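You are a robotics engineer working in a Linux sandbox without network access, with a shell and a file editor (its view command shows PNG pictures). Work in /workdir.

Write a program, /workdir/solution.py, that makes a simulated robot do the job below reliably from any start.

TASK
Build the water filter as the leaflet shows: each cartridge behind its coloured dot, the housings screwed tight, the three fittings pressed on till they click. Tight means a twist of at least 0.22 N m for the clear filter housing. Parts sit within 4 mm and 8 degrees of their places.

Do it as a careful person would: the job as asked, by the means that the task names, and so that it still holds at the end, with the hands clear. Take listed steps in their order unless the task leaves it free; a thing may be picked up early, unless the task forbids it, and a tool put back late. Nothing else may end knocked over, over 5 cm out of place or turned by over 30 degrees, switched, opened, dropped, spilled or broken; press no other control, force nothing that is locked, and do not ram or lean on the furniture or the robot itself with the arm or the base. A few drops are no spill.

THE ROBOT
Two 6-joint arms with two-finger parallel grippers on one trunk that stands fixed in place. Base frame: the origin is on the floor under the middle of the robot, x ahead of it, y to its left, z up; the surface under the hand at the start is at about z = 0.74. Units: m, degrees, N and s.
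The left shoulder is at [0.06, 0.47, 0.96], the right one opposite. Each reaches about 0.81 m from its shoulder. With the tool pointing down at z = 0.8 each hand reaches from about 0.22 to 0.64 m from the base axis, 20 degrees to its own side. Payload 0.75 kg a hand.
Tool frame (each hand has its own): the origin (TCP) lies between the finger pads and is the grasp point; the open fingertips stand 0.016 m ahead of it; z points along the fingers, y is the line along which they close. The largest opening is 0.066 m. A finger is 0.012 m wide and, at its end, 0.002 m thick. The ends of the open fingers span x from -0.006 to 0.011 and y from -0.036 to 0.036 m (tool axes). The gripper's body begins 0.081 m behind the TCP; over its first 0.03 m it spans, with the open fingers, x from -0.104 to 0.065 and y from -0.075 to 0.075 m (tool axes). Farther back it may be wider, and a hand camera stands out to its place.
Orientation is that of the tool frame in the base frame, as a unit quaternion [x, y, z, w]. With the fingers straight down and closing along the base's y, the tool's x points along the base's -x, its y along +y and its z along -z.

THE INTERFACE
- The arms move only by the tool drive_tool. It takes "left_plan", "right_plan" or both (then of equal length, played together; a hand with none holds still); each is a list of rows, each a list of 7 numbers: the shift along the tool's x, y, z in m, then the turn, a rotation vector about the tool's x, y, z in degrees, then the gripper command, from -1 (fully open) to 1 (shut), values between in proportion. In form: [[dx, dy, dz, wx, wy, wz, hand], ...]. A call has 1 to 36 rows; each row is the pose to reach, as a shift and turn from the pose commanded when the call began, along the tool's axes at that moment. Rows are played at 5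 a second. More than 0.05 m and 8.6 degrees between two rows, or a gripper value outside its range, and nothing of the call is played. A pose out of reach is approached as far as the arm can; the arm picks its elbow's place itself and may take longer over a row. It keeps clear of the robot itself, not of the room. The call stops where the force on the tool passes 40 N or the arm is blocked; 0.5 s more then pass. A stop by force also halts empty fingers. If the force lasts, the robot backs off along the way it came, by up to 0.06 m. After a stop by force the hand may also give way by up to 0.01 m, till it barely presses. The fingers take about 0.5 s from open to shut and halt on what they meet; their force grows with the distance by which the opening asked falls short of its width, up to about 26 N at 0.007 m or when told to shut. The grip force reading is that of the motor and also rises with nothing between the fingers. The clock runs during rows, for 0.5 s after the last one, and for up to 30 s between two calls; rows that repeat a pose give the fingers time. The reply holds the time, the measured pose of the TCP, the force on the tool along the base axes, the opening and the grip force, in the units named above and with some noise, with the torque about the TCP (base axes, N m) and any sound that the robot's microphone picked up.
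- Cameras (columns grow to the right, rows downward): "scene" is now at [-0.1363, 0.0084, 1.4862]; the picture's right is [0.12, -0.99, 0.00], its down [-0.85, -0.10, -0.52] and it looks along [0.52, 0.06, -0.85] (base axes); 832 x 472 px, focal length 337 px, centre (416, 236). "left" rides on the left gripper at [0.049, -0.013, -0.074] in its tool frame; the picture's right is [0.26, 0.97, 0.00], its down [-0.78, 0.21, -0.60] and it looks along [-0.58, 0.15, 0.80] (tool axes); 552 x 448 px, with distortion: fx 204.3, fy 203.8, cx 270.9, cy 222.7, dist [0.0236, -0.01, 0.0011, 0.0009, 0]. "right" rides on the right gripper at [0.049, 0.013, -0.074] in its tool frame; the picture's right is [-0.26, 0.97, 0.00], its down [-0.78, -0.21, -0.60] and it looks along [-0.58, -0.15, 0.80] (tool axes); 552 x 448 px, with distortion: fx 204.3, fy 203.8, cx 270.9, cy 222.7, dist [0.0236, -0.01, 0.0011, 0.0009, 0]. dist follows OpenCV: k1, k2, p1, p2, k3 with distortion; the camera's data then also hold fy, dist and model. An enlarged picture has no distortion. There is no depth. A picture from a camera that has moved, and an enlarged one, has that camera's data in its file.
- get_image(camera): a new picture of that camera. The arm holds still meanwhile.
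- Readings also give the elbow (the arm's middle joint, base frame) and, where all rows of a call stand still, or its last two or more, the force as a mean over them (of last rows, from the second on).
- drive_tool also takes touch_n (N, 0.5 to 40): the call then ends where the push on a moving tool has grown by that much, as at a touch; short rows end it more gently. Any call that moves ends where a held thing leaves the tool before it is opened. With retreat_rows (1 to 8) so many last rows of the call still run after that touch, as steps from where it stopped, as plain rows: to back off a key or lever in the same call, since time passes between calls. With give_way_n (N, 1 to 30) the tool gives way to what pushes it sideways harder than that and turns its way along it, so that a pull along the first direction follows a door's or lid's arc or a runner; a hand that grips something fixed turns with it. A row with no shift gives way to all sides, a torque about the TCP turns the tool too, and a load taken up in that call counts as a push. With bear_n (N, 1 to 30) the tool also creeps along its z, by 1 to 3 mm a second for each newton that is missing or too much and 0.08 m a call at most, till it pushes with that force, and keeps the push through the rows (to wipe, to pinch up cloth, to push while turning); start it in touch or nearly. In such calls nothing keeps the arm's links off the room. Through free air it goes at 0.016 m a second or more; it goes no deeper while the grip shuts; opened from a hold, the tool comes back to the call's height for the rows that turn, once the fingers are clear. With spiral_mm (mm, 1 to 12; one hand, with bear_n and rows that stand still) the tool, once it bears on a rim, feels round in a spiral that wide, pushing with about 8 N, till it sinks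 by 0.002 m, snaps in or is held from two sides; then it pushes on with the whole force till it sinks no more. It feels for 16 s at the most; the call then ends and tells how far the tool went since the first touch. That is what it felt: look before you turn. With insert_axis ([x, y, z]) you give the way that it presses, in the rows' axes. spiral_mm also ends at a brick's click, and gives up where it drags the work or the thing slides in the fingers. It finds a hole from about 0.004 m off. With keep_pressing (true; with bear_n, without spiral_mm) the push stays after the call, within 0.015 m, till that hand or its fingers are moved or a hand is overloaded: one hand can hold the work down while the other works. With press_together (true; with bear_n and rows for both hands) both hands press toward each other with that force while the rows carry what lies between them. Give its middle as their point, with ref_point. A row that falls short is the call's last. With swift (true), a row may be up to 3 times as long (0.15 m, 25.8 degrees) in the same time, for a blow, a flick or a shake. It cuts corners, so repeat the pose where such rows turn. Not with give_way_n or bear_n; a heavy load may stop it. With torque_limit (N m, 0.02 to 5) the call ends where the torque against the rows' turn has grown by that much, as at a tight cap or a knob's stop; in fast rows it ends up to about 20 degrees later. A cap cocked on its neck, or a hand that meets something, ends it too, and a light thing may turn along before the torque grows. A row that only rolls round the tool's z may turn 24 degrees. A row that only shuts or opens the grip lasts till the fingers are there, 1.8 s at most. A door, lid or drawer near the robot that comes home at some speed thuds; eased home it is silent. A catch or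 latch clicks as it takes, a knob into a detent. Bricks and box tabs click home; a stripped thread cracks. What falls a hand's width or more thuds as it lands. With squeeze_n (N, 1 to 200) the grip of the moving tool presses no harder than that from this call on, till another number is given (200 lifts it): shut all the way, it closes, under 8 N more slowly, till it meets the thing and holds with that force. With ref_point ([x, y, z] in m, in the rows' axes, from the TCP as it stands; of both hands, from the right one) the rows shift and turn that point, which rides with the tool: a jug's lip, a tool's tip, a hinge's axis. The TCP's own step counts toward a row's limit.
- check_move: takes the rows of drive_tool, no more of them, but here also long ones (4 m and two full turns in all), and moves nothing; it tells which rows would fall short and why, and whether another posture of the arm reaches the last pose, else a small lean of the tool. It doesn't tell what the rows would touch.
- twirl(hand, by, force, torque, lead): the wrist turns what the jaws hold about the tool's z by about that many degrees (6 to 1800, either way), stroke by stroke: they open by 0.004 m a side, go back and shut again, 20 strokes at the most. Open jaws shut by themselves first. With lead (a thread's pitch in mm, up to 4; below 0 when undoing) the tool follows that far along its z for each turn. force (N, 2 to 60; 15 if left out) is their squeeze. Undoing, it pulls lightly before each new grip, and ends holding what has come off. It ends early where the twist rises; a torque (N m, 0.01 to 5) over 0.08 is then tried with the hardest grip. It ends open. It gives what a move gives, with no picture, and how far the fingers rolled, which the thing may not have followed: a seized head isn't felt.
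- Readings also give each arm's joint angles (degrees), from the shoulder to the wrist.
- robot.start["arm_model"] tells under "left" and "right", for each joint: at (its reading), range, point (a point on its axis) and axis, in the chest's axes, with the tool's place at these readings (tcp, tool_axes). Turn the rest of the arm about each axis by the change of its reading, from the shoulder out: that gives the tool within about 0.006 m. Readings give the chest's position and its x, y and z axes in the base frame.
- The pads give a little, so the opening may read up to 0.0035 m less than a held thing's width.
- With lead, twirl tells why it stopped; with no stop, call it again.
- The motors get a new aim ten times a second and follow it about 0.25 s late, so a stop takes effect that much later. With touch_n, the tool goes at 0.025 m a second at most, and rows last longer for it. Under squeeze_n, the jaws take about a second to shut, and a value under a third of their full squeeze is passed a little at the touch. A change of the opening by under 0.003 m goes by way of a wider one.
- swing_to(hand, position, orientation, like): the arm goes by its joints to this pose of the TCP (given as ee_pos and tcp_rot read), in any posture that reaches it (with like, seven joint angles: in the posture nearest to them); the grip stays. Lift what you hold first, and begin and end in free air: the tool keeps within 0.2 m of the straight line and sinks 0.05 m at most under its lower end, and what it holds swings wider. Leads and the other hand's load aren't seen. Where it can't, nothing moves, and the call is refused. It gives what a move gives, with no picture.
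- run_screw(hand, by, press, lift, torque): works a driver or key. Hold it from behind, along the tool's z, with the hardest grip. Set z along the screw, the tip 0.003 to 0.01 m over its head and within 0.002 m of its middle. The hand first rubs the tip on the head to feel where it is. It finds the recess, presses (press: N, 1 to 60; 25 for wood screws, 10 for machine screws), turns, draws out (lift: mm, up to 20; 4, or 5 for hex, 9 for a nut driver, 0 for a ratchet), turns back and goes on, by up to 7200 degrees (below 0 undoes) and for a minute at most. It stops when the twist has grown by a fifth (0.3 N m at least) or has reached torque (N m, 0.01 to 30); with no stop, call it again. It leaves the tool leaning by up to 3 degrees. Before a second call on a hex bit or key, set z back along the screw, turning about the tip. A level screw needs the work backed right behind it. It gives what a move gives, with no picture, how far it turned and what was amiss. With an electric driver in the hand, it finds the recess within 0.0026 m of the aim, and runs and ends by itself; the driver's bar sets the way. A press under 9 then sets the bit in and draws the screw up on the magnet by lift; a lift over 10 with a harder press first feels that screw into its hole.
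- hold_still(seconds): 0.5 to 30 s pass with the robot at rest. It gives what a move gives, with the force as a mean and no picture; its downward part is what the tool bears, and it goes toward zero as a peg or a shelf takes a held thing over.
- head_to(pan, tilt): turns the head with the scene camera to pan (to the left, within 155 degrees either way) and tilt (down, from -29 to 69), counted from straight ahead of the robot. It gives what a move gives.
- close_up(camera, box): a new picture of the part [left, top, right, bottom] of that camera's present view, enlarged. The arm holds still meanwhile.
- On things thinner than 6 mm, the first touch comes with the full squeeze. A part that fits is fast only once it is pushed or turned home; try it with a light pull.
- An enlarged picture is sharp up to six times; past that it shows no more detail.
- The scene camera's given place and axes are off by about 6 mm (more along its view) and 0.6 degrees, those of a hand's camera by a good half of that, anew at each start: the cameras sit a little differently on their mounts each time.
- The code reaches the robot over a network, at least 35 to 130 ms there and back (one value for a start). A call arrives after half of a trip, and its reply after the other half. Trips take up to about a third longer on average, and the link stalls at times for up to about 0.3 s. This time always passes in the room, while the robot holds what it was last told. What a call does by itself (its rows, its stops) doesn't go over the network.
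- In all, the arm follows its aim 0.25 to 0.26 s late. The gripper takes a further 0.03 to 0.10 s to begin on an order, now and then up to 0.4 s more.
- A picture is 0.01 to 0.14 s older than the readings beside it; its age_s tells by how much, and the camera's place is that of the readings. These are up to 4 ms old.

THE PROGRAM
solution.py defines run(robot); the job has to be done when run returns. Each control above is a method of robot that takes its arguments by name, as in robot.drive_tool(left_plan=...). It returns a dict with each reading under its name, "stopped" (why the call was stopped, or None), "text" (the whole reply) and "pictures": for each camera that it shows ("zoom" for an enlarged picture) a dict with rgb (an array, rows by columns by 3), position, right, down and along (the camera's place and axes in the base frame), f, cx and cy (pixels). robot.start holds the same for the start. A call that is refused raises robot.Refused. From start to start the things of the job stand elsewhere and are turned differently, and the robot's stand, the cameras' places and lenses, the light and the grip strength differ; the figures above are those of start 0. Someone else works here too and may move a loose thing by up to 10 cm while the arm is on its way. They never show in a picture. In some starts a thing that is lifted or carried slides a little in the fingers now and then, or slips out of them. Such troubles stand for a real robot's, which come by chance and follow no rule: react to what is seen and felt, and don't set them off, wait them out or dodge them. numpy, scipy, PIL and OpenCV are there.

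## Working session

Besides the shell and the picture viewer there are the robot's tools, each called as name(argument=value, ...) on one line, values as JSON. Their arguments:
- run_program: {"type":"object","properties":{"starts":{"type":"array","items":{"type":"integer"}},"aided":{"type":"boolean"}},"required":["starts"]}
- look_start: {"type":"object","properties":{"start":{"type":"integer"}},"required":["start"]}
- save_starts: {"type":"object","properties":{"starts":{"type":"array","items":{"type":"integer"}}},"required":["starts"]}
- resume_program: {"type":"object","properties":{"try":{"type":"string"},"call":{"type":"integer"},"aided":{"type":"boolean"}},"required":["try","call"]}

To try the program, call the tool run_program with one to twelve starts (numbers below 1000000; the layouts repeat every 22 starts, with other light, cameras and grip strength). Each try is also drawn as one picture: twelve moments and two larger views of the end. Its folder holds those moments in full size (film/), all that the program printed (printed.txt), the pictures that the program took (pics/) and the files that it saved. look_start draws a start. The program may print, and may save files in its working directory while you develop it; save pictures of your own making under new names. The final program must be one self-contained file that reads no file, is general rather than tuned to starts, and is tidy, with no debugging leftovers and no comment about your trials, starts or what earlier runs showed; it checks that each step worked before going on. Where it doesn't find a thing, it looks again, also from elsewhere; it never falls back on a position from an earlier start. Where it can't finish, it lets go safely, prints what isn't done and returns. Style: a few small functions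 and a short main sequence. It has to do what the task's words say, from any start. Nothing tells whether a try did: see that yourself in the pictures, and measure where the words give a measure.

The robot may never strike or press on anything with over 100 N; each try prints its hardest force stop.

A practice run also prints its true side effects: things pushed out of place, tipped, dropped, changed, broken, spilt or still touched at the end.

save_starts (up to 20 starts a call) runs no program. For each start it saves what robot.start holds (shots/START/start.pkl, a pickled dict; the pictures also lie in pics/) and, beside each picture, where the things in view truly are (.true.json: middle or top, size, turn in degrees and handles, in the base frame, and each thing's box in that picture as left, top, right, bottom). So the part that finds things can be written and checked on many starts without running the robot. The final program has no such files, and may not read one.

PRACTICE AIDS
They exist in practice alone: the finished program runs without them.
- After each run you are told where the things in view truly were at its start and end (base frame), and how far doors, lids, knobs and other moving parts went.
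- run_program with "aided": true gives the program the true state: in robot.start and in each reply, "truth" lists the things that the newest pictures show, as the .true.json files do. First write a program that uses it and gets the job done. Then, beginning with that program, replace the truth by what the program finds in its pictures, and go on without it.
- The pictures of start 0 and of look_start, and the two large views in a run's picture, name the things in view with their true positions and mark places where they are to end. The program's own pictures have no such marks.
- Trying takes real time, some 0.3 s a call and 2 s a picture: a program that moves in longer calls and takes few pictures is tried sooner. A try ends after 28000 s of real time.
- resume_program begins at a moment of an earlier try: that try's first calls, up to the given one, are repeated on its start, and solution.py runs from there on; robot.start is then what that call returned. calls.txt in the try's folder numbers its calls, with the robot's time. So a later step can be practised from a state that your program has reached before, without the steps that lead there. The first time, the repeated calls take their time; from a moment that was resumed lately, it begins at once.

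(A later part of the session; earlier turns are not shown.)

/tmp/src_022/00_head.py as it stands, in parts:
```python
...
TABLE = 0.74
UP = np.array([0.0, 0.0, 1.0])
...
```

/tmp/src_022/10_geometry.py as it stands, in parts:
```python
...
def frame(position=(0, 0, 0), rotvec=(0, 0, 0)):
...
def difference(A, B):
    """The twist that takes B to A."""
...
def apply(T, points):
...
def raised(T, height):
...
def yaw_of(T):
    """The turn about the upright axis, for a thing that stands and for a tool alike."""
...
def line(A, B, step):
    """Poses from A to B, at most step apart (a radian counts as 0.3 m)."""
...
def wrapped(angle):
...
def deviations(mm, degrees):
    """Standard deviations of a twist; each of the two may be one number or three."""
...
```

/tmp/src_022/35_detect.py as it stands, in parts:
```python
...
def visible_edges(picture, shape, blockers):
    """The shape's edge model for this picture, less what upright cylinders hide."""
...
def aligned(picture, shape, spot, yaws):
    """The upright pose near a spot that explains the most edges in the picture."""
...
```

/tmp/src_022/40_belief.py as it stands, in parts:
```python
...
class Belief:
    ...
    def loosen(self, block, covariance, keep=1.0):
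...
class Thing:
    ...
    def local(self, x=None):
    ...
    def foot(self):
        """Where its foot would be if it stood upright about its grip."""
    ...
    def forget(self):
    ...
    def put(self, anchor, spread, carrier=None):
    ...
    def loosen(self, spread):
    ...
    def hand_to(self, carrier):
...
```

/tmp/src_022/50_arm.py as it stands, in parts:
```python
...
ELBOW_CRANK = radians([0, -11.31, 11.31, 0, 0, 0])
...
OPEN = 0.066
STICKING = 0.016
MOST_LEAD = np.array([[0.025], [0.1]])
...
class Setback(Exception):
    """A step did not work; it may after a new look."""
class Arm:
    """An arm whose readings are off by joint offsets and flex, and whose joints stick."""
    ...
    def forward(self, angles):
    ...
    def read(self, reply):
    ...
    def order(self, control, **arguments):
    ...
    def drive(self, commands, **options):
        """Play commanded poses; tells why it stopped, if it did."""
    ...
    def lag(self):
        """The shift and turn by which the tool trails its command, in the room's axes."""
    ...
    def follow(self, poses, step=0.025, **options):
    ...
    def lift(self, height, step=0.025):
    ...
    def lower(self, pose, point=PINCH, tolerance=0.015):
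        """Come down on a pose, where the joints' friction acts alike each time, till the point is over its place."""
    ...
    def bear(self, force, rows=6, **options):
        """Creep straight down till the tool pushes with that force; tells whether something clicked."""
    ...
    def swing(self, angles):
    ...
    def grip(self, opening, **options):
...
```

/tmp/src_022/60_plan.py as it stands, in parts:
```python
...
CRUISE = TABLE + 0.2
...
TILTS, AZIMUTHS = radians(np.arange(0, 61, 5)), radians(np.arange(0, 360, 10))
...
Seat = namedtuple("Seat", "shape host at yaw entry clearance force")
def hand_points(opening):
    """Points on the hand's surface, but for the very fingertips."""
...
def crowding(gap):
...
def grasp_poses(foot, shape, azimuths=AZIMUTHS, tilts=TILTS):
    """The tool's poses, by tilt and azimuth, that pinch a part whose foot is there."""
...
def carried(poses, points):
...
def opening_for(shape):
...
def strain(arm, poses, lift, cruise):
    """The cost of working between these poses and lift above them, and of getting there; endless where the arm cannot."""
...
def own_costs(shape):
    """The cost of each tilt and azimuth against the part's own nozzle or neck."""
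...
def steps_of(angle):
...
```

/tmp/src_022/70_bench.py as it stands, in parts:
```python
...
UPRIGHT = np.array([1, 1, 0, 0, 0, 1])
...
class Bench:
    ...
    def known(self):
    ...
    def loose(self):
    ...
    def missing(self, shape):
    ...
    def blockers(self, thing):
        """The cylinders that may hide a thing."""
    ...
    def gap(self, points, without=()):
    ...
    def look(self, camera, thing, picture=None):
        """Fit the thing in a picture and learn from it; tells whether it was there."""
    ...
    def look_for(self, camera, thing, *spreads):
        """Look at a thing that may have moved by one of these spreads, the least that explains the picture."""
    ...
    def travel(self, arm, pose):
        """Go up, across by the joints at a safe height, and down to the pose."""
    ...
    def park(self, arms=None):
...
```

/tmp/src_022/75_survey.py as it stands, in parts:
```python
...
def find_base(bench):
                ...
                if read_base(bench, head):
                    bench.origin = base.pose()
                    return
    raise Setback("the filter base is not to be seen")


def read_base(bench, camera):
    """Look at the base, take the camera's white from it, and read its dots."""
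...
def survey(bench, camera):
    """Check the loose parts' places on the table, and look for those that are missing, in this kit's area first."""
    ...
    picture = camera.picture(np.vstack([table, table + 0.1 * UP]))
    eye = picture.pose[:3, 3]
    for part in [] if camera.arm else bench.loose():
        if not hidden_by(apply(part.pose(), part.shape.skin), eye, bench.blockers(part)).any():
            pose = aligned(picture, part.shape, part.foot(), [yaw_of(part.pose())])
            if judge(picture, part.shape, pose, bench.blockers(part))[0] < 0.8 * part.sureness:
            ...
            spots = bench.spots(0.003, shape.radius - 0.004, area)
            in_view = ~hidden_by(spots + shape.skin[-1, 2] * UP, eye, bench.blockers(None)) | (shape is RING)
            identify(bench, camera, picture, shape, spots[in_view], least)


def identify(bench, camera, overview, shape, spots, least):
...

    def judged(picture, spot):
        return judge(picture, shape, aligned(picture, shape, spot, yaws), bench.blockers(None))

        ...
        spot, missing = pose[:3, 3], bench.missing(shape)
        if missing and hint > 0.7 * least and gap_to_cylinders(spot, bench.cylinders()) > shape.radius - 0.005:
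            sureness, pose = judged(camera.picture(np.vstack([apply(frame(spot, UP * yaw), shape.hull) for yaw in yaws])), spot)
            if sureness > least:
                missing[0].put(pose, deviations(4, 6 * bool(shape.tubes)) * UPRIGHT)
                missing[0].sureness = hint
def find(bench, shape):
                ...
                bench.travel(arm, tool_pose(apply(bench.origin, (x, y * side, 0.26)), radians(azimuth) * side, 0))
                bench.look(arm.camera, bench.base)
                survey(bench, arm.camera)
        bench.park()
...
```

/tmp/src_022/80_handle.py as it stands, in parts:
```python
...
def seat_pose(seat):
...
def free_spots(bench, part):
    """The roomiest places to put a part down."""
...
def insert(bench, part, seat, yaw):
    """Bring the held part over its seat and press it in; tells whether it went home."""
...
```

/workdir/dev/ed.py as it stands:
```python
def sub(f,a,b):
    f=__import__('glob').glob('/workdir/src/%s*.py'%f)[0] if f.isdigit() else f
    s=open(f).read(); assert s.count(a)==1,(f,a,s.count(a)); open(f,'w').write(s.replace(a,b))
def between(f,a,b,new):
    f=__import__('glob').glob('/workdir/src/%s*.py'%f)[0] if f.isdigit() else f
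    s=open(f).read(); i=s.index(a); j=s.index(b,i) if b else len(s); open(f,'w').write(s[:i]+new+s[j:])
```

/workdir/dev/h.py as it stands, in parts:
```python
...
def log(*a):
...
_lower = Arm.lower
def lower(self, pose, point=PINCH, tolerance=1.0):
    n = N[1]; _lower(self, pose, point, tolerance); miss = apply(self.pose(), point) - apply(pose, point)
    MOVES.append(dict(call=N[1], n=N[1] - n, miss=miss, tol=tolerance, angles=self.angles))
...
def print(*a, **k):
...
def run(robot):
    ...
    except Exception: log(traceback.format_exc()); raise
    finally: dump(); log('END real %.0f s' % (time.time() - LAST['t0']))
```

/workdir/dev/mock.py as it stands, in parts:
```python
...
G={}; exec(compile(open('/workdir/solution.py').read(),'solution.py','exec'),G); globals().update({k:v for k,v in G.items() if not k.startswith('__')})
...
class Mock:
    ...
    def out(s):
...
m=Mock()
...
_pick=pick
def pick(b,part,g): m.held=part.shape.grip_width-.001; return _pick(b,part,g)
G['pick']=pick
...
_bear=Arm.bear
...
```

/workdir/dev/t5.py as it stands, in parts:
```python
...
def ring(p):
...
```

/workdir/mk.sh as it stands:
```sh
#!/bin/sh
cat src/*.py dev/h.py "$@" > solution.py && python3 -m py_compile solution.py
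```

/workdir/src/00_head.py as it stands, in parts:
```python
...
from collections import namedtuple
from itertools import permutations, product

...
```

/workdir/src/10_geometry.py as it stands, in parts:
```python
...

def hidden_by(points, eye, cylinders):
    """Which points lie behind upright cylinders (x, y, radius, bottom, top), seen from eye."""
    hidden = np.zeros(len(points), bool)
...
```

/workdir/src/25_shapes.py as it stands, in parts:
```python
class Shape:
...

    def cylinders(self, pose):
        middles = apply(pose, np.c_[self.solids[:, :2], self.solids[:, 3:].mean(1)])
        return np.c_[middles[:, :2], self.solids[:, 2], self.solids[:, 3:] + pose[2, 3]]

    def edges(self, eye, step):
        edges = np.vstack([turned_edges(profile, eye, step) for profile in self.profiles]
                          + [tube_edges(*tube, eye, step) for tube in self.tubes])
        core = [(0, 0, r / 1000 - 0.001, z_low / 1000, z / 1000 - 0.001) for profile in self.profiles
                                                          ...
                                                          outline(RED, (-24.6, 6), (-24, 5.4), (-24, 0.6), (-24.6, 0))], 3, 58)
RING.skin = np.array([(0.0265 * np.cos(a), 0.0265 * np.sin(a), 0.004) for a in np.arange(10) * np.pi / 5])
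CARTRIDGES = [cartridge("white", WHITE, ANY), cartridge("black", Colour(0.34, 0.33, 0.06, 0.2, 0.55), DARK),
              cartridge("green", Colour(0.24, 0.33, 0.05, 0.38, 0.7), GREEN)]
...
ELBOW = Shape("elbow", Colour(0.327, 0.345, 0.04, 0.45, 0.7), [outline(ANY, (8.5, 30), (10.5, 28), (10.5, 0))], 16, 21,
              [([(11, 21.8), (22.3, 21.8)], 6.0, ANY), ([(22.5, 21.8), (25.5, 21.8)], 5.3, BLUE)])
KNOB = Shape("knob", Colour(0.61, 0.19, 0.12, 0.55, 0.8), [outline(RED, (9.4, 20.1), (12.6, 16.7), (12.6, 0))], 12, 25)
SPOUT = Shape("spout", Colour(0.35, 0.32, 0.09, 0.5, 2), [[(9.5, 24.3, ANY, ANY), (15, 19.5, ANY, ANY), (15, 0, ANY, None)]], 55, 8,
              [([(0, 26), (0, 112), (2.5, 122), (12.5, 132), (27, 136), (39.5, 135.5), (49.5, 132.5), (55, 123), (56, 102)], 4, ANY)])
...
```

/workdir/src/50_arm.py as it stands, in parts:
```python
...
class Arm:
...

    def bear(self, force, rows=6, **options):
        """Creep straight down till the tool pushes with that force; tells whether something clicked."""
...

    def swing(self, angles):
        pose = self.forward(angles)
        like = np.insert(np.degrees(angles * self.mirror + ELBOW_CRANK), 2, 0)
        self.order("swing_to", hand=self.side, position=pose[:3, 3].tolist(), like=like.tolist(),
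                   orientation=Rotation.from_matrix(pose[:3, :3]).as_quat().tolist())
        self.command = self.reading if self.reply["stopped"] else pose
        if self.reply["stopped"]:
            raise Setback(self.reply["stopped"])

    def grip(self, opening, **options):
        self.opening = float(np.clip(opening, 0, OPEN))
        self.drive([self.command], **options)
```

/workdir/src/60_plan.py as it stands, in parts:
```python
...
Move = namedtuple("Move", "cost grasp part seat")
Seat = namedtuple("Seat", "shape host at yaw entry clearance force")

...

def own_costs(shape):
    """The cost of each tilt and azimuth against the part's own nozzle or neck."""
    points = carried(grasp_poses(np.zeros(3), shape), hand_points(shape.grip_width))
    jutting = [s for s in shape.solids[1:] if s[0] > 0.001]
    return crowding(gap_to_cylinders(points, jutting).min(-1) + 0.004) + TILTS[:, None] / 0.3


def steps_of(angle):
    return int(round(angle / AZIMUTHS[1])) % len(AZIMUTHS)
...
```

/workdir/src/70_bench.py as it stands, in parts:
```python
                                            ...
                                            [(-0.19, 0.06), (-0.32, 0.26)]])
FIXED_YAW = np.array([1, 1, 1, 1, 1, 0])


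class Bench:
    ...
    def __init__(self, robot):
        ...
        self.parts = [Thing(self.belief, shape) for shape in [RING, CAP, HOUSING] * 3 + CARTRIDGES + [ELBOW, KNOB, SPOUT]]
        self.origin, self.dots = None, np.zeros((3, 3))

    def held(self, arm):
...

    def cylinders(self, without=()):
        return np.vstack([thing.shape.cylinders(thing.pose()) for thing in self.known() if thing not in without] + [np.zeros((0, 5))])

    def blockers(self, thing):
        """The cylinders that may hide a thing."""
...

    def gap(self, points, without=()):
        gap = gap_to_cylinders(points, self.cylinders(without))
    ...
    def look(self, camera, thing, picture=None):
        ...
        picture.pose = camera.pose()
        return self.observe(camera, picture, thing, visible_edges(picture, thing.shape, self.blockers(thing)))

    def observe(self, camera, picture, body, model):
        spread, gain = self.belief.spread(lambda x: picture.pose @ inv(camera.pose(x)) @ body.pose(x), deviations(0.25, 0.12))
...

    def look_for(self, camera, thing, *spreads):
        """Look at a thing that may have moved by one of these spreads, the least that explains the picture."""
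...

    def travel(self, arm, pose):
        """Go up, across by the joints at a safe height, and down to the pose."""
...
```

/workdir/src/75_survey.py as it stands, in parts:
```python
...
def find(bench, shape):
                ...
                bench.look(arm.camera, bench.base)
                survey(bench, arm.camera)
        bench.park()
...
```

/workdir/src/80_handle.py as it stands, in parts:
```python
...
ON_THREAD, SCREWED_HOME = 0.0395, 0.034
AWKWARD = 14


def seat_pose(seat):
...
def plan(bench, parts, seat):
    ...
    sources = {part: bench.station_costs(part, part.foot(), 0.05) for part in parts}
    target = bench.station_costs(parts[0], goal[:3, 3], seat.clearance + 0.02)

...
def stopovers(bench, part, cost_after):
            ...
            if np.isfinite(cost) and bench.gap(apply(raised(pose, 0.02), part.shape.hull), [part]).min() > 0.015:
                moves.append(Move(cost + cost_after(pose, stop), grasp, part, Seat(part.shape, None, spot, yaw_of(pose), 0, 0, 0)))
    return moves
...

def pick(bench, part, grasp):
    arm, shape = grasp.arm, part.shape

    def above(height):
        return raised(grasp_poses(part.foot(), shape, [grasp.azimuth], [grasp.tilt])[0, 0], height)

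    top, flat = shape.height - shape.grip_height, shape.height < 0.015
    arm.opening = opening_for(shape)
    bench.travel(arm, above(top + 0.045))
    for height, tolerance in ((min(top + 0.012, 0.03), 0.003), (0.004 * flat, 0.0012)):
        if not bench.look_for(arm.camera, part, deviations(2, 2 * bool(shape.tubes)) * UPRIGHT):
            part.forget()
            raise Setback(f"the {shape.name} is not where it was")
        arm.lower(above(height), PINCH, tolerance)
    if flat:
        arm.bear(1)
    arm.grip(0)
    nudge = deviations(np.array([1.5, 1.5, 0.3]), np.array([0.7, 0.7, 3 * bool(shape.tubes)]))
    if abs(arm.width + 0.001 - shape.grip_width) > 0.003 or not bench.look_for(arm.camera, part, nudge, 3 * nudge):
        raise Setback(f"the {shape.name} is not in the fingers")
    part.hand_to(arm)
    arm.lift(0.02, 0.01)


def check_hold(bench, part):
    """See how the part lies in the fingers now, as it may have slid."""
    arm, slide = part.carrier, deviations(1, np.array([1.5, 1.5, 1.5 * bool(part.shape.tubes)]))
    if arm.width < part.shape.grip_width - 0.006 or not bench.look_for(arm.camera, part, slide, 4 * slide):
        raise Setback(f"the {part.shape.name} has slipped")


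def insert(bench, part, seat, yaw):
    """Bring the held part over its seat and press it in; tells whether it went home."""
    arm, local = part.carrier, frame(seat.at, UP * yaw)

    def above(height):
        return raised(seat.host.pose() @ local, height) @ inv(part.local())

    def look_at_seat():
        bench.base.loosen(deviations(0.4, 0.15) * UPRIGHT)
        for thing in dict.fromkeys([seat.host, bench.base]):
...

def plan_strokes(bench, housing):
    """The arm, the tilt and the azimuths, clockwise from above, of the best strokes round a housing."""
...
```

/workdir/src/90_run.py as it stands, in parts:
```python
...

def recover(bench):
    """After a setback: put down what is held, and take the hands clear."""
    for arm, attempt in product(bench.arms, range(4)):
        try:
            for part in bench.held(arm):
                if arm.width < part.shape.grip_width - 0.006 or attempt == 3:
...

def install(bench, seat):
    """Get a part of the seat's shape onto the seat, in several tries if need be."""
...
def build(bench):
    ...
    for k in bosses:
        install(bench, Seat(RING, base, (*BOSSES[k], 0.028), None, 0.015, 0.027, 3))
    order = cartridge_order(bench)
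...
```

View /tmp/a.jpg

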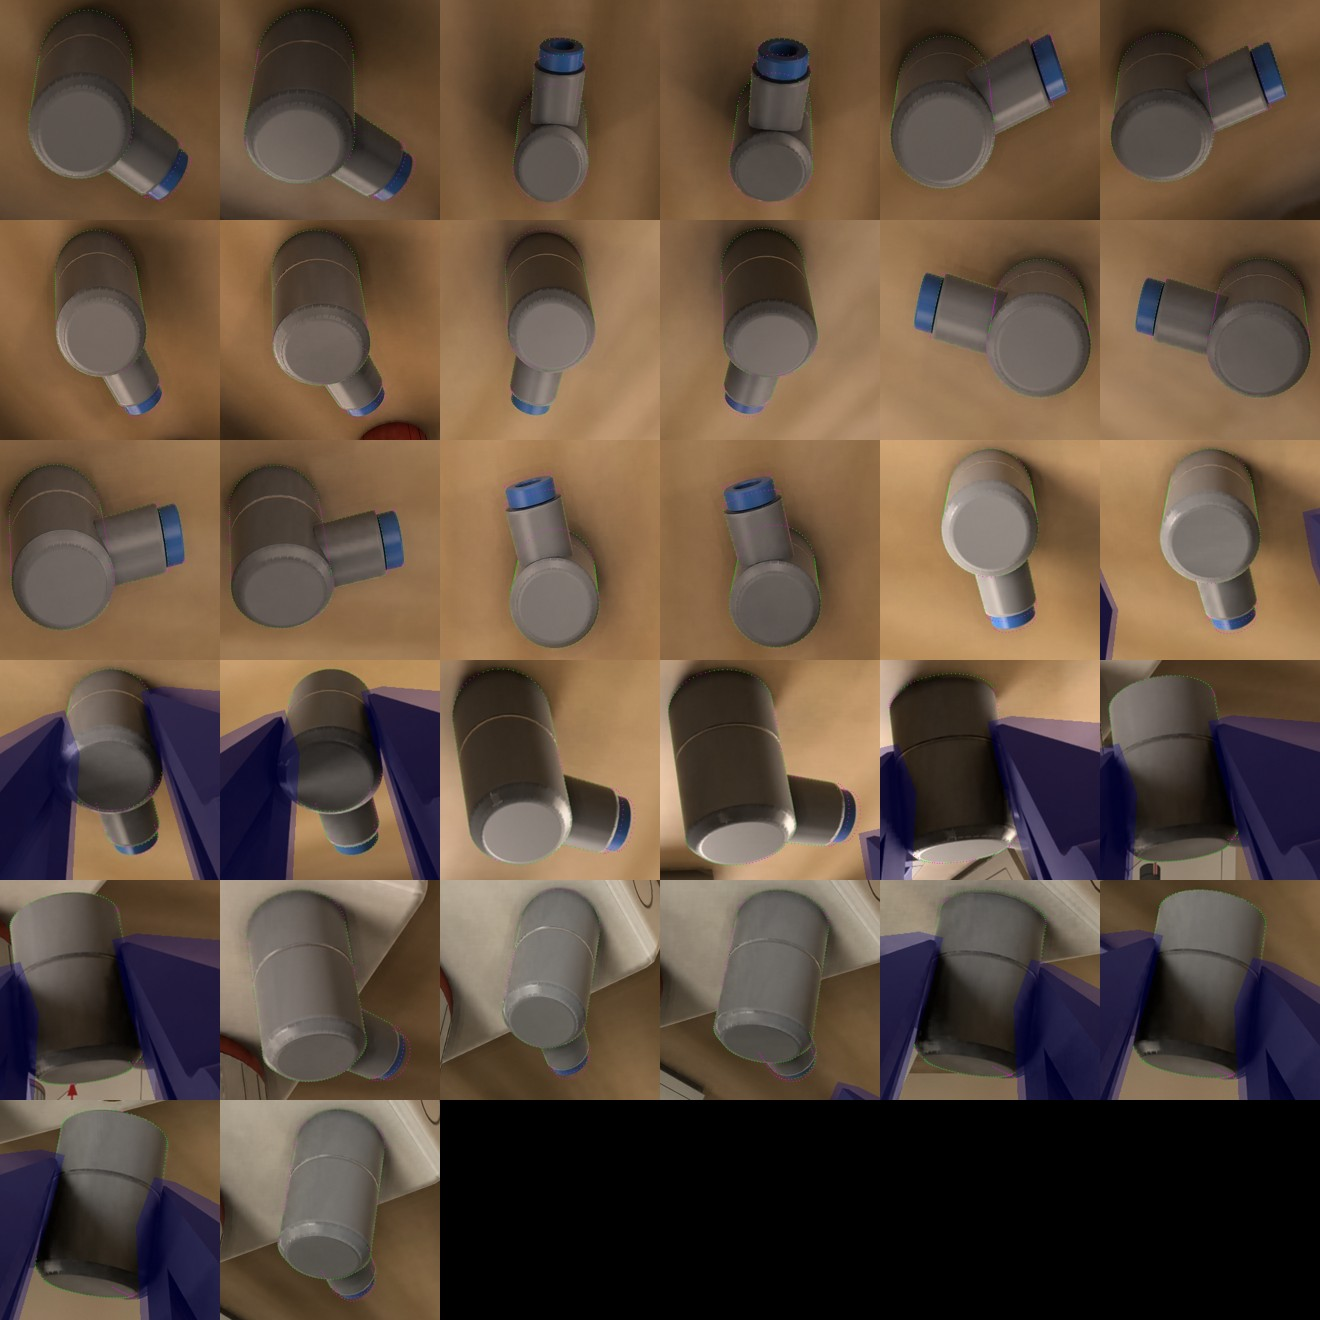

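```bash
cd /workdir && python3 - <<'E'
exec(open('dev/ed.py').read())
sub('25','''[([(11, 21.8), (22.3, 21.8)], 6.0, ANY), ([(22.5, 21.8), (25.5, 21.8)], 5.3, BLUE)])''','''[([(11, 21.5), (21.9, 21.5)], 6.3, ANY), ([(22.1, 21.5), (25.4, 21.5)], 5.2, BLUE)])''')
sub('25','''    def cylinders(self, pose):
        middles = apply(pose, np.c_[self.solids[:, :2], self.solids[:, 3:].mean(1)])
        return np.c_[middles[:, :2], self.solids[:, 2], self.solids[:, 3:] + pose[2, 3]]
''','''    def cylinders(self, pose):
        return placed(self.solids, pose)

    def leeway(self, mm, lean, turn):
        """A spread of its pose; a turn about its axis shows only on a part with a nozzle or neck."""
        return deviations(np.array(mm), np.array([lean, lean, turn * bool(self.tubes)]))
''')
sub('25','''RING.skin = np.array([(0.0265 * np.cos(a), 0.0265 * np.sin(a), 0.004) for a in np.arange(10) * np.pi / 5])
''','''BEADS = np.array([(0.0265 * np.cos(a), 0.0265 * np.sin(a), 0.003, 0, 0.006) for a in np.arange(30) * np.pi / 15])
RING.skin = BEADS[::3, :3] + 0.001 * UP
''')
sub('10','''def hidden_by(''','''def placed(cylinders, T):
    """Upright cylinders (x, y, radius, bottom, top) that are given in the frame T."""
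    middles = apply(T, np.c_[cylinders[:, :2], cylinders[:, 3:].mean(1)])
    return np.c_[middles[:, :2], cylinders[:, 2], middles[:, 2:] + np.diff(cylinders[:, 3:]) * (-0.5, 0.5)]


def hidden_by(''')
sub('10','''behind upright cylinders (x, y, radius, bottom, top), seen''','''behind upright cylinders, seen''')

# arm
between('50','    def lower(self','    def bear(','''    def lower(self, pose, point=PINCH, tolerance=0.015, back=UP):
        """Come down on a pose, where the joints' friction acts alike each time, till the point is over its place."""
        for attempt in range(7):
            rise = max(STICKING + 0.008 - (self.pose() - pose)[2, 3] * 2.5, 0)
            if self.follow([frame(back * rise) @ pose, pose] if rise > 0.003 else [pose], 0.012):
                raise Setback("the hand met something on its way down")
            self.lead = (self.lead + (self.lag() - self.lead) * (0.5 if attempt else 0.8)).clip(-MOST_LEAD, MOST_LEAD)
            off = apply(self.pose(), point) - apply(pose, point)
            miss = norm(off - back * off[2] + 0.3 * UP * off[2])
            if miss < tolerance * (1 + 0.1 * attempt):
                return
        if miss > tolerance + 0.004:
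            raise Setback("the hand does not get where it should")

''')
between('50','    def swing(self','    def grip(','''    def swing(self, angles):
        """Go to these joint angles, in rows if the arm finds no way of its own."""
        pose = self.forward(angles)
        like = np.insert(np.degrees(angles * self.mirror + ELBOW_CRANK), 2, 0)
        try:
            self.order("swing_to", hand=self.side, position=pose[:3, 3].tolist(), like=like.tolist(),
                       orientation=Rotation.from_matrix(pose[:3, :3]).as_quat().tolist())
            self.command = self.reading if self.reply["stopped"] else pose
        except Setback:
            stops = [self.command] + [self.forward(between) for between in np.linspace(self.angles, angles, 13)[1:]]
            self.drive([T for a, b in zip(stops, stops[1:]) for T in line(a, b, 0.03)])
        if self.reply["stopped"]:
            raise Setback(self.reply["stopped"])

''')

# planning
sub('60','''Seat = namedtuple("Seat", "shape host at yaw entry clearance force")''','''Seat = namedtuple("Seat", "shape host at yaw entry clearance force lean", defaults=[0, 0, 0, 0])''')
between('60','def own_costs','def steps_of','''def own_costs(shape):
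    """The cost of each tilt and azimuth; a nozzle or neck must point out between the fingers, ahead or straight back."""
    aside = abs(wrapped(AZIMUTHS)) / (radians(15.5) + 0.3 * TILTS[:, None]) * (steps_of(np.pi) != np.arange(len(AZIMUTHS)))
    return TILTS[:, None] / 0.3 + np.where(aside * len(shape.tubes[:1]) > 1, np.inf, 3 * aside ** 4 * bool(shape.tubes))


''')
sub('25','''(15, 0, ANY, None)]], 55, 8,''','''(15, 0, ANY, None)]], 80, 8,''')

# bench
between('70','    def blockers','    def gap(','''    def blockers(self, thing=None):
        """The cylinders that may hide a thing."""
        rings = [part for part in self.known() if part.shape is RING]
        host = [thing.carrier] if thing and thing.shape is CAP else []
        held = [placed(BEADS, ring.pose()) for ring in rings if ring.carrier in self.arms and ring is not thing]
        return np.vstack([self.cylinders([thing] + host + rings)] + held) + (0, 0, 0.001, 0.001, 0)

    def model(self, picture, thing):
        """The edge model of a thing together with the parts that are seated on it."""
        members = [(thing, np.eye(4))] + [(part, part.local()) for part in self.parts if part.carrier is thing and part.seated]
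        models = [(visible_edges(picture, member.shape, self.blockers(member)), T) for member, T in members]
        return lambda eye, pose: np.vstack([moved_edges(partial(model, pose=pose @ T), T, eye) for model, T in models])

''')
sub('00','from itertools','from functools import partial\nfrom itertools')
sub('70','''visible_edges(picture, thing.shape, self.blockers(thing)))

    def observe''','''self.model(picture, thing))

    def observe''')
between('70','    def look_for','    def travel','''    def look_for(self, camera, thing, *spreads, picture=None):
        """Look at a thing that may have moved by one of these spreads, the least that explains the picture."""
        margin = np.r_[np.eye(3), -np.eye(3)][:, None] * spreads[-1][:3]
        picture = picture or camera.picture((apply(thing.pose(), thing.shape.hull) + margin).reshape(-1, 3))
        for spread in spreads:
            thing.loosen(spread)
            if self.look(camera, thing, picture):
                return True
        return False

    def station_costs(self, part, foot, lift, lean=0):
        """The cost, by arm, tilt and azimuth, of gripping the part with its foot there."""
        poses = grasp_poses(foot, part.shape, tilts=TILTS + lean).reshape(-1, 4, 4)
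        costs = np.array([strain(arm, poses, lift, CRUISE - foot[2]) for arm in self.arms])
        able = np.isfinite(costs).any(0)
        costs[:, able] += crowding(self.gap(carried(poses[able], hand_points(opening_for(part.shape))), [part]).min(1))
        return costs.reshape(2, len(TILTS), -1)

''')
sub('70','''        self.origin, self.dots = None, np.zeros((3, 3))
''','''        self.origin, self.dots, self.refuted = None, np.zeros((3, 3)), []
''')
sub('70','''    def cylinders(self, without=()):''','''    def refute(self, part):
        """Forget a part that is not where it seemed to be, and ask more of the next sighting there."""
        self.refuted.append(part.foot())
        part.forget()

    def doubt(self, spot):
        return 1.15 ** sum(norm(spot - other) < 0.03 for other in self.refuted)

    def cylinders(self, without=()):''')

# survey
sub('75','''                    bench.origin = base.pose()
''','''                    bench.origin = base.pose() if bench.origin is None else bench.origin
''')
sub('75','''bench.blockers(None)) | (shape is RING)''','''bench.blockers()) | (shape is RING)''')
sub('75','''aligned(picture, shape, spot, yaws), bench.blockers(None))''','''aligned(picture, shape, spot, yaws), bench.blockers())''')
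sub('75','''        if missing and hint > 0.7 * least and''','''        if missing and hint > 0.7 * least * bench.doubt(spot) and''')
sub('75','''            if sureness > least:
                missing[0].put(pose, deviations(4, 6 * bool(shape.tubes)) * UPRIGHT)''','''            if sureness > least * bench.doubt(spot):
                missing[0].put(pose, shape.leeway((4, 4, 0), 0, 6))''')
sub('75','''    eye = picture.pose[:3, 3]
    for part in [] if camera.arm else bench.loose():''','''    eye = picture.pose[:3, 3]
    if not bench.look_for(camera, bench.base, *BASE_SHIFTS, picture=picture) and not camera.arm:
        find_base(bench)
    for part in [] if camera.arm else bench.loose():''')
sub('75','''                bench.look(arm.camera, bench.base)
                survey''','''                survey''')
sub('70','''FIXED_YAW = np.array([1, 1, 1, 1, 1, 0])
''','''BASE_SHIFTS = [deviations(0.6, 0.25) * UPRIGHT, deviations(4, 2) * UPRIGHT]
''')
E
grep -n "picture.pose\|read_base" src/75_survey.py
```

```text
18:                if read_base(bench, head):
24:def read_base(bench, camera):
29:    picture.pose = camera.pose()
32:    seen = ~hidden_by(dots[:, 1], picture.pose[:3, 3], bench.blockers(bench.base))
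57:        read_base(bench, arm.camera)
65:    eye = picture.pose[:3, 3]
```

```bash
cd /workdir && python3 - <<'E'
exec(open('dev/ed.py').read())
sub('75','''    eye = picture.pose[:3, 3]
    if not bench.look_for(camera, bench.base, *BASE_SHIFTS, picture=picture) and not camera.arm:
        find_base(bench)
''','''    eye = picture.pose[:3, 3]
''')
sub('75','''                survey(bench, arm.camera)''','''                bench.look(arm.camera, bench.base)
                survey(bench, arm.camera)''')
sub('80','''bench.station_costs(parts[0], goal[:3, 3], seat.clearance + 0.02)''','''bench.station_costs(parts[0], goal[:3, 3], seat.clearance + 0.02, seat.lean)''')
sub('80','''Seat(part.shape, None, spot, yaw_of(pose), 0, 0, 0)''','''Seat(part.shape, None, spot, yaw_of(pose))''')
between('80','def pick(','def plan_strokes','''def pick(bench, part, grasp):
    arm, shape = grasp.arm, part.shape
    aside = grasp.azimuth - AZIMUTHS[steps_of(yaw_of(part.pose()))]

    def above(height):
        return raised(grasp_poses(part.foot(), shape, [yaw_of(part.pose()) + aside], [grasp.tilt])[0, 0], height)

    top, flat = shape.height - shape.grip_height, shape.height < 0.015
    arm.opening = opening_for(shape)
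    bench.travel(arm, above(top + 0.045))
    for height, tolerance in ((min(top + 0.012, 0.03), 0.003), (0.004 * flat, 0.0012)):
        if not bench.look_for(arm.camera, part, shape.leeway((2, 2, 0), 0, 6), shape.leeway((6, 6, 0), 0, 10)):
            bench.refute(part)
            raise Setback(f"the {shape.name} is not where it was")
        arm.lower(above(height), PINCH, tolerance)
    if flat:
        arm.bear(1)
    arm.grip(0)
    nudge = shape.leeway((1.5, 1.5, 0.3), 0.7, 3)
    if abs(arm.width + 0.001 - shape.grip_width) > 0.003 or not bench.look_for(arm.camera, part, nudge, 3 * nudge):
        raise Setback(f"the {shape.name} is not in the fingers")
    part.hand_to(arm)
    arm.lift(0.02, 0.01)


def check_hold(bench, part, picture=None):
    """See how the part lies in the fingers now, as it may have slid."""
    arm, slide = part.carrier, part.shape.leeway((1, 1, 1), 1.5, 1.5)
    if arm.width < part.shape.grip_width - 0.006 or not bench.look_for(arm.camera, part, slide, 4 * slide, 8 * slide, picture=picture):
        raise Setback(f"the {part.shape.name} has slipped")


def look_at_seat(bench, part, seat, scope):
    """In one picture, see the held part and what lies within the scope's points."""
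    camera = part.carrier.camera
    picture = camera.picture(np.vstack([apply(part.pose(), part.shape.hull), scope]))
    check_hold(bench, part, picture)
    if seat.host is not bench.base:
        bench.look_for(camera, seat.host, seat.host.shape.leeway((0.2, 0.2, 0), 0.3, 0), picture=picture)
    return bench.look_for(camera, bench.base, *BASE_SHIFTS, picture=picture)


def insert(bench, part, seat, yaw):
    """Bring the held part over its seat and press it in; tells whether it went home.
    A part that leans comes in at a slant, so that its low side hooks over the seat first."""
    arm, local, dip = part.carrier, frame(seat.at, UP * yaw), seat.shape.radius * seat.lean
    back = UP - SLANT * seat.lean * np.cross((seat.host.pose() @ local @ inv(part.local()))[:3, 1], UP)

    def above(height):
        level = frame(back * (height - seat.entry) + UP * seat.entry) @ seat.host.pose() @ local
        return level @ frame(rotvec=-seat.lean * part.local()[1, :3]) @ inv(part.local())

    def home():
        return abs(part.pose() - seat.host.pose() @ local)[2, 3] < 0.0035

    bench.travel(arm, above(seat.clearance + 0.022))
    if not look_at_seat(bench, part, seat, apply(bench.base.pose(), BASE.hull)):
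        raise Setback("the filter base is not where it was")
    if seat.clearance > 0.1:
        arm.lower(above(seat.clearance + 0.006), part.local()[:3, 3], 0.002)
        arm.lower(above(seat.clearance - 0.03))
    arm.lower(above(seat.entry + dip + 0.009), part.local()[:3, 3], back=back)
    look_at_seat(bench, part, seat, apply(seat.host.pose() @ local, part.shape.hull))
    arm.lower(above(seat.entry + dip + 0.004), part.local()[:3, 3], 0.001, back)
    if seat.lean:
        arm.follow([above(seat.entry - dip - 0.002)], 0.004)
    if seat.shape.name in STUBS:
        return arm.bear(seat.force, spiral_mm=4) or home() and arm.bear(2 * seat.force)
    arm.bear(3, 10)
    if not home():
        arm.bear(seat.force, spiral_mm=4)
    return home()


def let_go(arm, part, carrier):
    arm.grip(opening_for(part.shape))
    part.hand_to(carrier)
    arm.lift(min(part.shape.height - part.shape.grip_height, 0.03) + 0.02, 0.008)


def set_down(bench, part, pose):
    arm = part.carrier
    bench.travel(arm, raised(pose, 0.03) @ inv(part.local()))
    check_hold(bench, part)
    arm.lower(raised(pose, 0.005) @ inv(part.local()), part.local()[:3, 3], 0.003)
    arm.bear(2)
    foot, yaw = part.pose()[:3, 3], yaw_of(part.pose())
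    let_go(arm, part, None)
    part.put(frame((*foot[:2], TABLE), UP * yaw), part.shape.leeway((3, 3, 0), 0, 4))


def mount(bench, part, grasp, seat):
    """Put the held part on its seat, let go, and see that it sits there."""
    arm, yaw = grasp.arm, yaw_of(part.pose()) + grasp.turn - yaw_of(seat.host.pose()) if seat.yaw is None else seat.yaw
    if not any(insert(bench, part, seat, yaw) for _ in range(3)):
        raise Setback(f"the {part.shape.name} does not go home")
    let_go(arm, part, seat.host)
    place, play = frame(seat.at, UP * yaw), part.shape.leeway((0.7, 0.7, 1), 1, 6)
    part.put(place, 0 * play, seat.host)
    bench.look_for(arm.camera, bench.base, 2 * BASE_SHIFTS[0], BASE_SHIFTS[1])
    if not bench.look_for(arm.camera, part, play, 4 * play):
        bench.park()
        if not bench.look(bench.head, part):
            part.forget()
            raise Setback(f"the {part.shape.name} is not on its seat")
    miss = difference(part.local(), place)
    if norm(miss[:3]) > 0.004 or norm(miss[3:]) > radians(6):
        raise Setback(f"the {part.shape.name} does not sit right")
    part.put(place, part.shape.leeway((0.4, 0.4, 0.4), 0.4, 0), seat.host)
    part.seated = True


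''')
sub('80','AWKWARD = 14\n','AWKWARD = 14\nLEAN, SLANT = radians(10), 4.5\n')
between('90','def recover','def install','''def put_aside(bench, part, rank):
    """Put a held part down on the table, at the handiest place or the next handiest."""
    arm, options = part.carrier, []
    tilt = min(steps_of(2 * np.arccos(-part.local()[2, 2])), len(TILTS) - 1)
    for spot in free_spots(bench, part):
        costs = bench.station_costs(part, spot, 0.05)[bench.arms.index(arm), tilt]
        turn = AZIMUTHS[costs.argmin()] - yaw_of(arm.pose())
        options.append((costs.min() + 10 * norm(spot - part.foot()), frame(spot, UP * (yaw_of(part.pose()) + turn))))
    set_down(bench, part, sorted(options, key=lambda option: option[0])[min(rank, len(options) - 1)][1])


def recover(bench):
    """After a setback: put down what is held, and take the hands clear."""
    for arm, attempt in product(bench.arms, range(3)):
        try:
            for part in bench.held(arm):
                if arm.width < part.shape.grip_width - 0.006:
                    part.forget()
                elif attempt < 2:
                    put_aside(bench, part, attempt)
                else:
                    part.forget()
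                    for _ in range(3):
                        arm.bear(2, 25)
            if arm.opening < OPEN:
                arm.grip(OPEN)
            bench.park([arm])
        except Setback as trouble:
            print("setback:", trouble)


''')
sub('90','''            recover(bench)
    raise''','''            recover(bench)
            bench.base.loosen(BASE_SHIFTS[1])
            if not read_base(bench, bench.head):
                find_base(bench)
    raise''')
sub('90','None, 0.015, 0.027, 3)','None, 0.015, 0.027, 3, LEAN)')
sub('dev/h.py','''log('END real %.0f s' % (time.time() - LAST['t0']))''','''log('END real %.0f s' % (time.time() - LAST['t0']), 'began %.0f' % (LAST['t0'] % 100000), 'cpu %.0f' % time.process_time())''')
sub('dev/h.py','''def lower(self, pose, point=PINCH, tolerance=1.0):
    n = N[1]; _lower(self, pose, point, tolerance);''','''def lower(self, pose, point=PINCH, tolerance=0.015, back=UP):
    n = N[1]; _lower(self, pose, point, tolerance, back);''')
E
cat dev/mock.py | head -70; ./mk.sh dev/none.py
```

```text
# smoke test of solution.py on a kinematic stand-in: python3 dev/mock.py START
import pickle,json,sys,os,copy
G={}; exec(compile(open('/workdir/solution.py').read(),'solution.py','exec'),G); globals().update({k:v for k,v in G.items() if not k.startswith('__')})
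st=int(sys.argv[1]); os.makedirs('/tmp/mock%d'%st,exist_ok=True); os.chdir('/tmp/mock%d'%st)
class Mock:
    class Refused(Exception): pass
    def __init__(s):
        s.start=pickle.load(open(f'/workdir/shots/{st}/start.pkl','rb')); s.things=json.load(open(f'/workdir/shots/{st}/pics/000_scene.true.json'))['things']
        s.r={k:v for k,v in s.start.items()}; s.r['text']=''; s.T={h:frame(s.r[h+'_ee_pos'],Rotation.from_quat(s.r[h+'_tcp_rot']).as_rotvec()) for h in('left','right')}; s.held=0.03
    def out(s):
        for h,T in s.T.items(): s.r[h+'_ee_pos']=T[:3,3].tolist(); s.r[h+'_tcp_rot']=Rotation.from_matrix(T[:3,:3]).as_quat().tolist()
        return dict(s.r)
    def drive_tool(s,**k):
        json.dumps(k)
        for h in s.T:
            rows=k.get(h+'_plan')
            if rows:
                assert len(rows)<=36; P=[np.eye(4)]+[frame(r[:3],np.radians(r[3:6])) for r in rows]
                for a,b in zip(P,P[1:]): d=difference(b,a); assert norm(d[:3])<.05 and norm(d[3:])<.15,d
                s.T[h]=s.T[h]@P[-1]; s.r[h+'_gripper_width']=max((1-rows[-1][6])*.033,s.held)
        return s.out()
    def swing_to(s,hand,position,orientation,like): s.T[hand]=frame(position,Rotation.from_quat(orientation).as_rotvec()); s.r[hand+'_joint angles']=like; return s.out()
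    def close_up(s,camera,box): return {'text':'','pictures':{'zoom':s.start['pictures'][camera]}}
    def __getattr__(s,n): return lambda **k:(json.dumps(k),s.out())[1]
m=Mock()
def fakefit(picture,model,pose,spread):
    linearise(picture,model,pose,spread); f=Fit(pose,np.zeros(6),np.eye(6)*.1,.5,.5); G.get('LAST',{})['f']=f,spread; return f
G['fit']=fakefit; G['draw']=lambda *a:None

_pick=pick
def pick(b,part,g): m.held=part.shape.grip_width-.001; return _pick(b,part,g)
G['pick']=pick
def truth_parts(T):
    for t in T:
        for sh in EASIEST_FIRST+[BASE]:
            if sh.name in t['name']:
                yaw=radians(t['yaw']+{ELBOW:180,BASE:90}.get(sh,0)); off={'elbow':.0077,'spout':.0225}.get(sh.name,0)
                yield sh,frame((t['centre'][0]-off*np.cos(yaw),t['centre'][1]-off*np.sin(yaw),TABLE),UP*yaw)
import glob
f=glob.glob(f'/workdir/runs/018_start{st+22}/truth.pkl'); TP=list(truth_parts(pickle.load(open(f[0],'rb')) if f else m.things))
def fb(b):
    for sh,T in TP:
        t=b.base if sh is BASE else [p for p in b.parts if p.shape is sh and p.anchor is None][0]; t.put(T,deviations(1,1))
    b.origin=b.base.pose(); b.dots=np.eye(3)*9
G['find_base']=fb; G['survey']=lambda *a:None; G['read_base']=lambda *a:None
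_bear=Arm.bear
def bear(a,force,**k):
    _bear(a,force,**k); m.T[a.side]=raised(m.T[a.side],-0.004-(G['LAST']['entry'] if k else 0)); a.read(m.out()); a.command=a.reading; return True
Arm.bear=bear
_insert=insert
def insert(b,p,seat,yaw): G['LAST']['entry']=seat.entry; return _insert(b,p,seat,yaw)
G['insert']=insert
G['stroke']=lambda arm,axis,angle:(0.1,True)
if len(sys.argv)>2: Bench.look=lambda *a:True; G['save_state']=lambda b:None
run(m)
```

```bash
cd /workdir && python3 - <<'E'
exec(open('dev/ed.py').read())
between('dev/mock.py','def bear(a,force','G[\'stroke\']','''def bear(a,force,*r,**k):
    _bear(a,force,*r,**k); h=G['LAST']['b'].held(a); dz=(G['LAST'].get('z') or TABLE)-h[0].pose()[2,3] if h else -.004
    m.T[a.side]=raised(m.T[a.side],dz); a.read(m.out()); a.command=a.reading; return True
Arm.bear=bear
_insert=insert
def insert(b,p,seat,yaw): G['LAST']['z']=seat_pose(seat)[2,3]; r=_insert(b,p,seat,yaw); G['LAST']['z']=None; return r
G['insert']=insert
''')
E
cat > dev/mocks.sh <<'E'
#!/bin/bash
# dev/mocks.sh starts... : planner summary on the mock
printf '%s\n' "$@" | xargs -P2 -I{} sh -c 'OMP_NUM_THREADS=1 python3 dev/mock.py {} fast > /tmp/mock{}.out 2>&1'
for s in "$@"; do echo "$s: $(grep -E 'PLAN|PRINT|Error' /tmp/mock$s/log.txt | sed -E 's/^#[0-9]+ //; s/PLAN (....)[a-z ]* direct (.)[a-z]* \[ *([0-9]+)\. +([0-9]+)\..* of ([0-9]+).*/\1:\2\3,\4=\5/; s/PLAN (....)[a-z ]* RELAY.*\] (l|r)(eft|ight) .* of ([0-9]+).*/\1>\2\4/' | tr '\n' ' ')"; done
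E
chmod +x dev/mocks.sh; time dev/mocks.sh 0 1 2 3 4 5 6 7 8 9
```

```text
0: ring:l5,300=3 ring:l0,320=3 ring:l20,40=7 blac:l20,60=2 whit:l15,310=1 gree:l30,280=4 end :l20,20=5 end :l5,330=3 end :l30,260=7 hous:l25,300=2 hous:l60,320=12 hous:r35,90=3 elbo>l12 elbo:l55,260=8 knob:r35,140=5 spou:l40,300=8 PRINT The water filter is built. 
1: ring:r10,60=4 ring:r25,70=6 ring>l10 ring:r0,60=3 blac:l35,50=3 whit:l20,310=2 gree>l5 gree:r10,60=1 end :r25,310=5 end :l20,230=5 end :r20,60=5 hous:r30,110=3 hous>r9 hous:l45,300=5 hous:r15,310=2 elbo>l14 elbo:l45,210=9 knob:r40,330=5 PRINT setback: no way is found to carry the spout IndexError: list index out of range 
2: ring:l20,50=5 ring:l5,290=3 ring:l30,80=9 blac:l30,60=3 whit:l25,330=2 gree:l45,310=9 end :l30,260=6 end :l15,350=5 end :r25,50=9 hous:r45,90=5 hous:l50,300=5 hous:r30,20=3 elbo>r17 elbo:l45,320=11 knob:r35,290=5 spou>r11 spou:r60,300=6 PRINT The water filter is built. 
3: PRINT Not done: the hand does not get where it should 
4: ring:l10,310=4 ring:l0,310=3 ring:l30,90=7 blac:l20,340=3 whit:l10,30=1 gree:l35,60=6 end :l25,230=5 end :l10,330=4 end :r25,150=5 hous:l35,280=4 hous>r7 hous:l20,300=2 hous:r30,40=3 elbo:l45,230=14 knob:l35,40=5 spou:r55,90=9 PRINT The water filter is built. 
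5: ring:l25,300=6 ring:l25,320=6 gree>l8 ring>l19 ring:r30,330=9 blac:l35,40=3 whit:l25,330=2 gree:r25,350=2 end :l35,40=7 end :l25,210=5 hous>l7 end :r30,310=6 hous:l45,60=4 hous>r8 hous:l30,300=3 hous:r30,30=3 elbo:l45,260=11 knob:l35,30=5 spou:r40,160=8 PRINT The water filter is built. 
6: ring:r15,60=4 ring:l0,300=3 ring:l35,70=10 blac:l30,30=3 whit:l15,320=1 gree:l45,50=9 end :r25,60=5 end :l20,220=5 hous>r5 end :r10,90=6 hous:r30,70=3 hous>r7 hous:l25,300=2 hous:r20,20=2 elbo>r16 elbo:l50,240=10 knob:r40,340=5 spou:r60,280=6 PRINT The water filter is built. 
7: ring:l15,330=5 ring:l0,340=5 ring:l25,190=7 blac:l20,30=2 whit:l5,320=1 gree:l40,240=6 end :l25,200=5 end :l25,300=6 end :l50,210=8 hous:r25,90=3 hous:l20,290=2 hous:r10,20=1 elbo>r14 elbo:l55,270=9 knob:r40,160=5 spou:r45,80=10 PRINT The water filter is built. 
8: ring:r0,60=3 ring:r10,60=4 ring:r20,60=5 blac:r40,50=4 whit:l40,10=4 gree>l8 gree:r0,60=0 end :r10,50=4 end :r25,40=5 end :r5,30=3 hous:r15,20=2 hous:r30,290=4 hous:r5,10=1 elbo>r16 elbo:l45,230=9 knob:r35,160=5 spou:r55,310=7 PRINT The water filter is built. 
9: ring:r20,60=5 ring:l20,40=6 ring>l13 ring:r15,60=5 blac:l50,50=5 whit:l30,20=3 gree>l7 gree:r20,60=2 end :r30,120=6 end :l30,40=6 end :r25,50=5 hous:r40,80=4 hous>r8 hous:l40,250=4 hous:r25,30=2 elbo>r14 elbo:l50,0=9 knob:r40,280=5 spou:r55,120=6 PRINT The water filter is built. 
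real	2m25.714s
user	4m1.628s
sys	0m9.513s
```

```bash
cd /workdir && tail -22 /tmp/mock1/log.txt | cut -c1-220; cat /tmp/mock3/log.txt | cut -c1-200; python3 - <<'E'
import pickle,json
for s in (1,3):
    print([(t['name'][:9],t['centre'][:2],t['yaw']) for t in json.load(open(f'shots/{s}/pics/000_scene.true.json'))['things'] if any(k in t['name'] for k in ('spout','water filter base'))])
    st=pickle.load(open(f'shots/{s}/start.pkl','rb')); print(st['left_ee_pos'],st['right_ee_pos'],st['chest position'],st['left_joint angles'],st['right_joint angles'])
E
```

```text
Traceback (most recent call last):
  File "solution.py", line 1477, in run
    else: _run(Spy(robot))
          ~~~~^^^^^^^^^^^^
  File "solution.py", line 1349, in run
    build(bench)
    ~~~~~^^^^^^^
  File "solution.py", line 1339, in build
    install(bench, Seat(shape, base, (*STUBS[shape.name], 0.028), yaw, 0.012, 0.012, 12))
    ~~~~~~~^^^^^^^^^^^^^^^^^^^^^^^^^^^^^^^^^^^^^^^^^^^^^^^^^^^^^^^^^^^^^^^^^^^^^^^^^^^^^^
  File "solution.py", line 1463, in new
    save_state(b); LAST['turn'] = 0; log('STEP', len(DONE), name, what.shape.name, 'real %.0f s' % (time.time() - LAST['t0'])); r = old(b, what); DONE.append(r and b.parts.index(r)); dump(); show(b.robot, what.shape.name
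                                                                                                                                    ~~~^^^^^^^^^
  File "solution.py", line 1324, in install
    find_base(bench)
    ~~~~~~~~~^^^^^^^
  File "/workdir/dev/mock.py", line 43, in fb
    t=b.base if sh is BASE else [p for p in b.parts if p.shape is sh and p.anchor is None][0]; t.put(T,deviations(1,1))
                                ~~~~~~~~~~~~~~~~~~~~~~~~~~~~~~~~~~~~~~~~~~~~~~~~~~~~~~~~~~^^^
IndexError: list index out of range

#522 END real 48 s began 88602 cpu 39
#1     drive_tool ['']
#2     swing_to ['']
#3     drive_tool ['']
#4     drive_tool ['']
#5     swing_to ['']
#6     drive_tool ['']
#7     drive_tool ['']
#8     swing_to ['']
#9     drive_tool ['']
#10     drive_tool ['']
#11     drive_tool ['']
#12     drive_tool ['']
#13     drive_tool ['']
#14     drive_tool ['']
#15     drive_tool ['']
#15 PRINT Not done: the hand does not get where it should
#16     drive_tool ['']
#17     swing_to ['']
#18     drive_tool ['']
#18 END real 0 s began 88651 cpu 1
[('water fil', [0.495, -0.04], -90.0), ('swan neck', [0.648, -0.321], 129.0)]
[0.3436, 0.0797, 1.0338] [0.3629, -0.2058, 1.0501] [0.0, -0.0001, 0.9601] [54.0, 26.6, 0.0, 57.3, 0.0, 97.1, 53.7] [41.1, 8.8, 0.0, 80.7, 0.0, 91.3, 40.9]
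[('water fil', [0.579, -0.135], -92.0), ('swan neck', [0.43, -0.354], 8.0)]
[0.3481, 0.0554, 1.0184] [0.4658, -0.3541, 1.0174] [-0.0001, -0.0, 0.9599] [55.2, 32.2, 0.0, 50.8, 0.0, 97.9, 54.8] [16.0, 13.1, 0.0, 81.1, -0.1, 86.8, 15.8]
```

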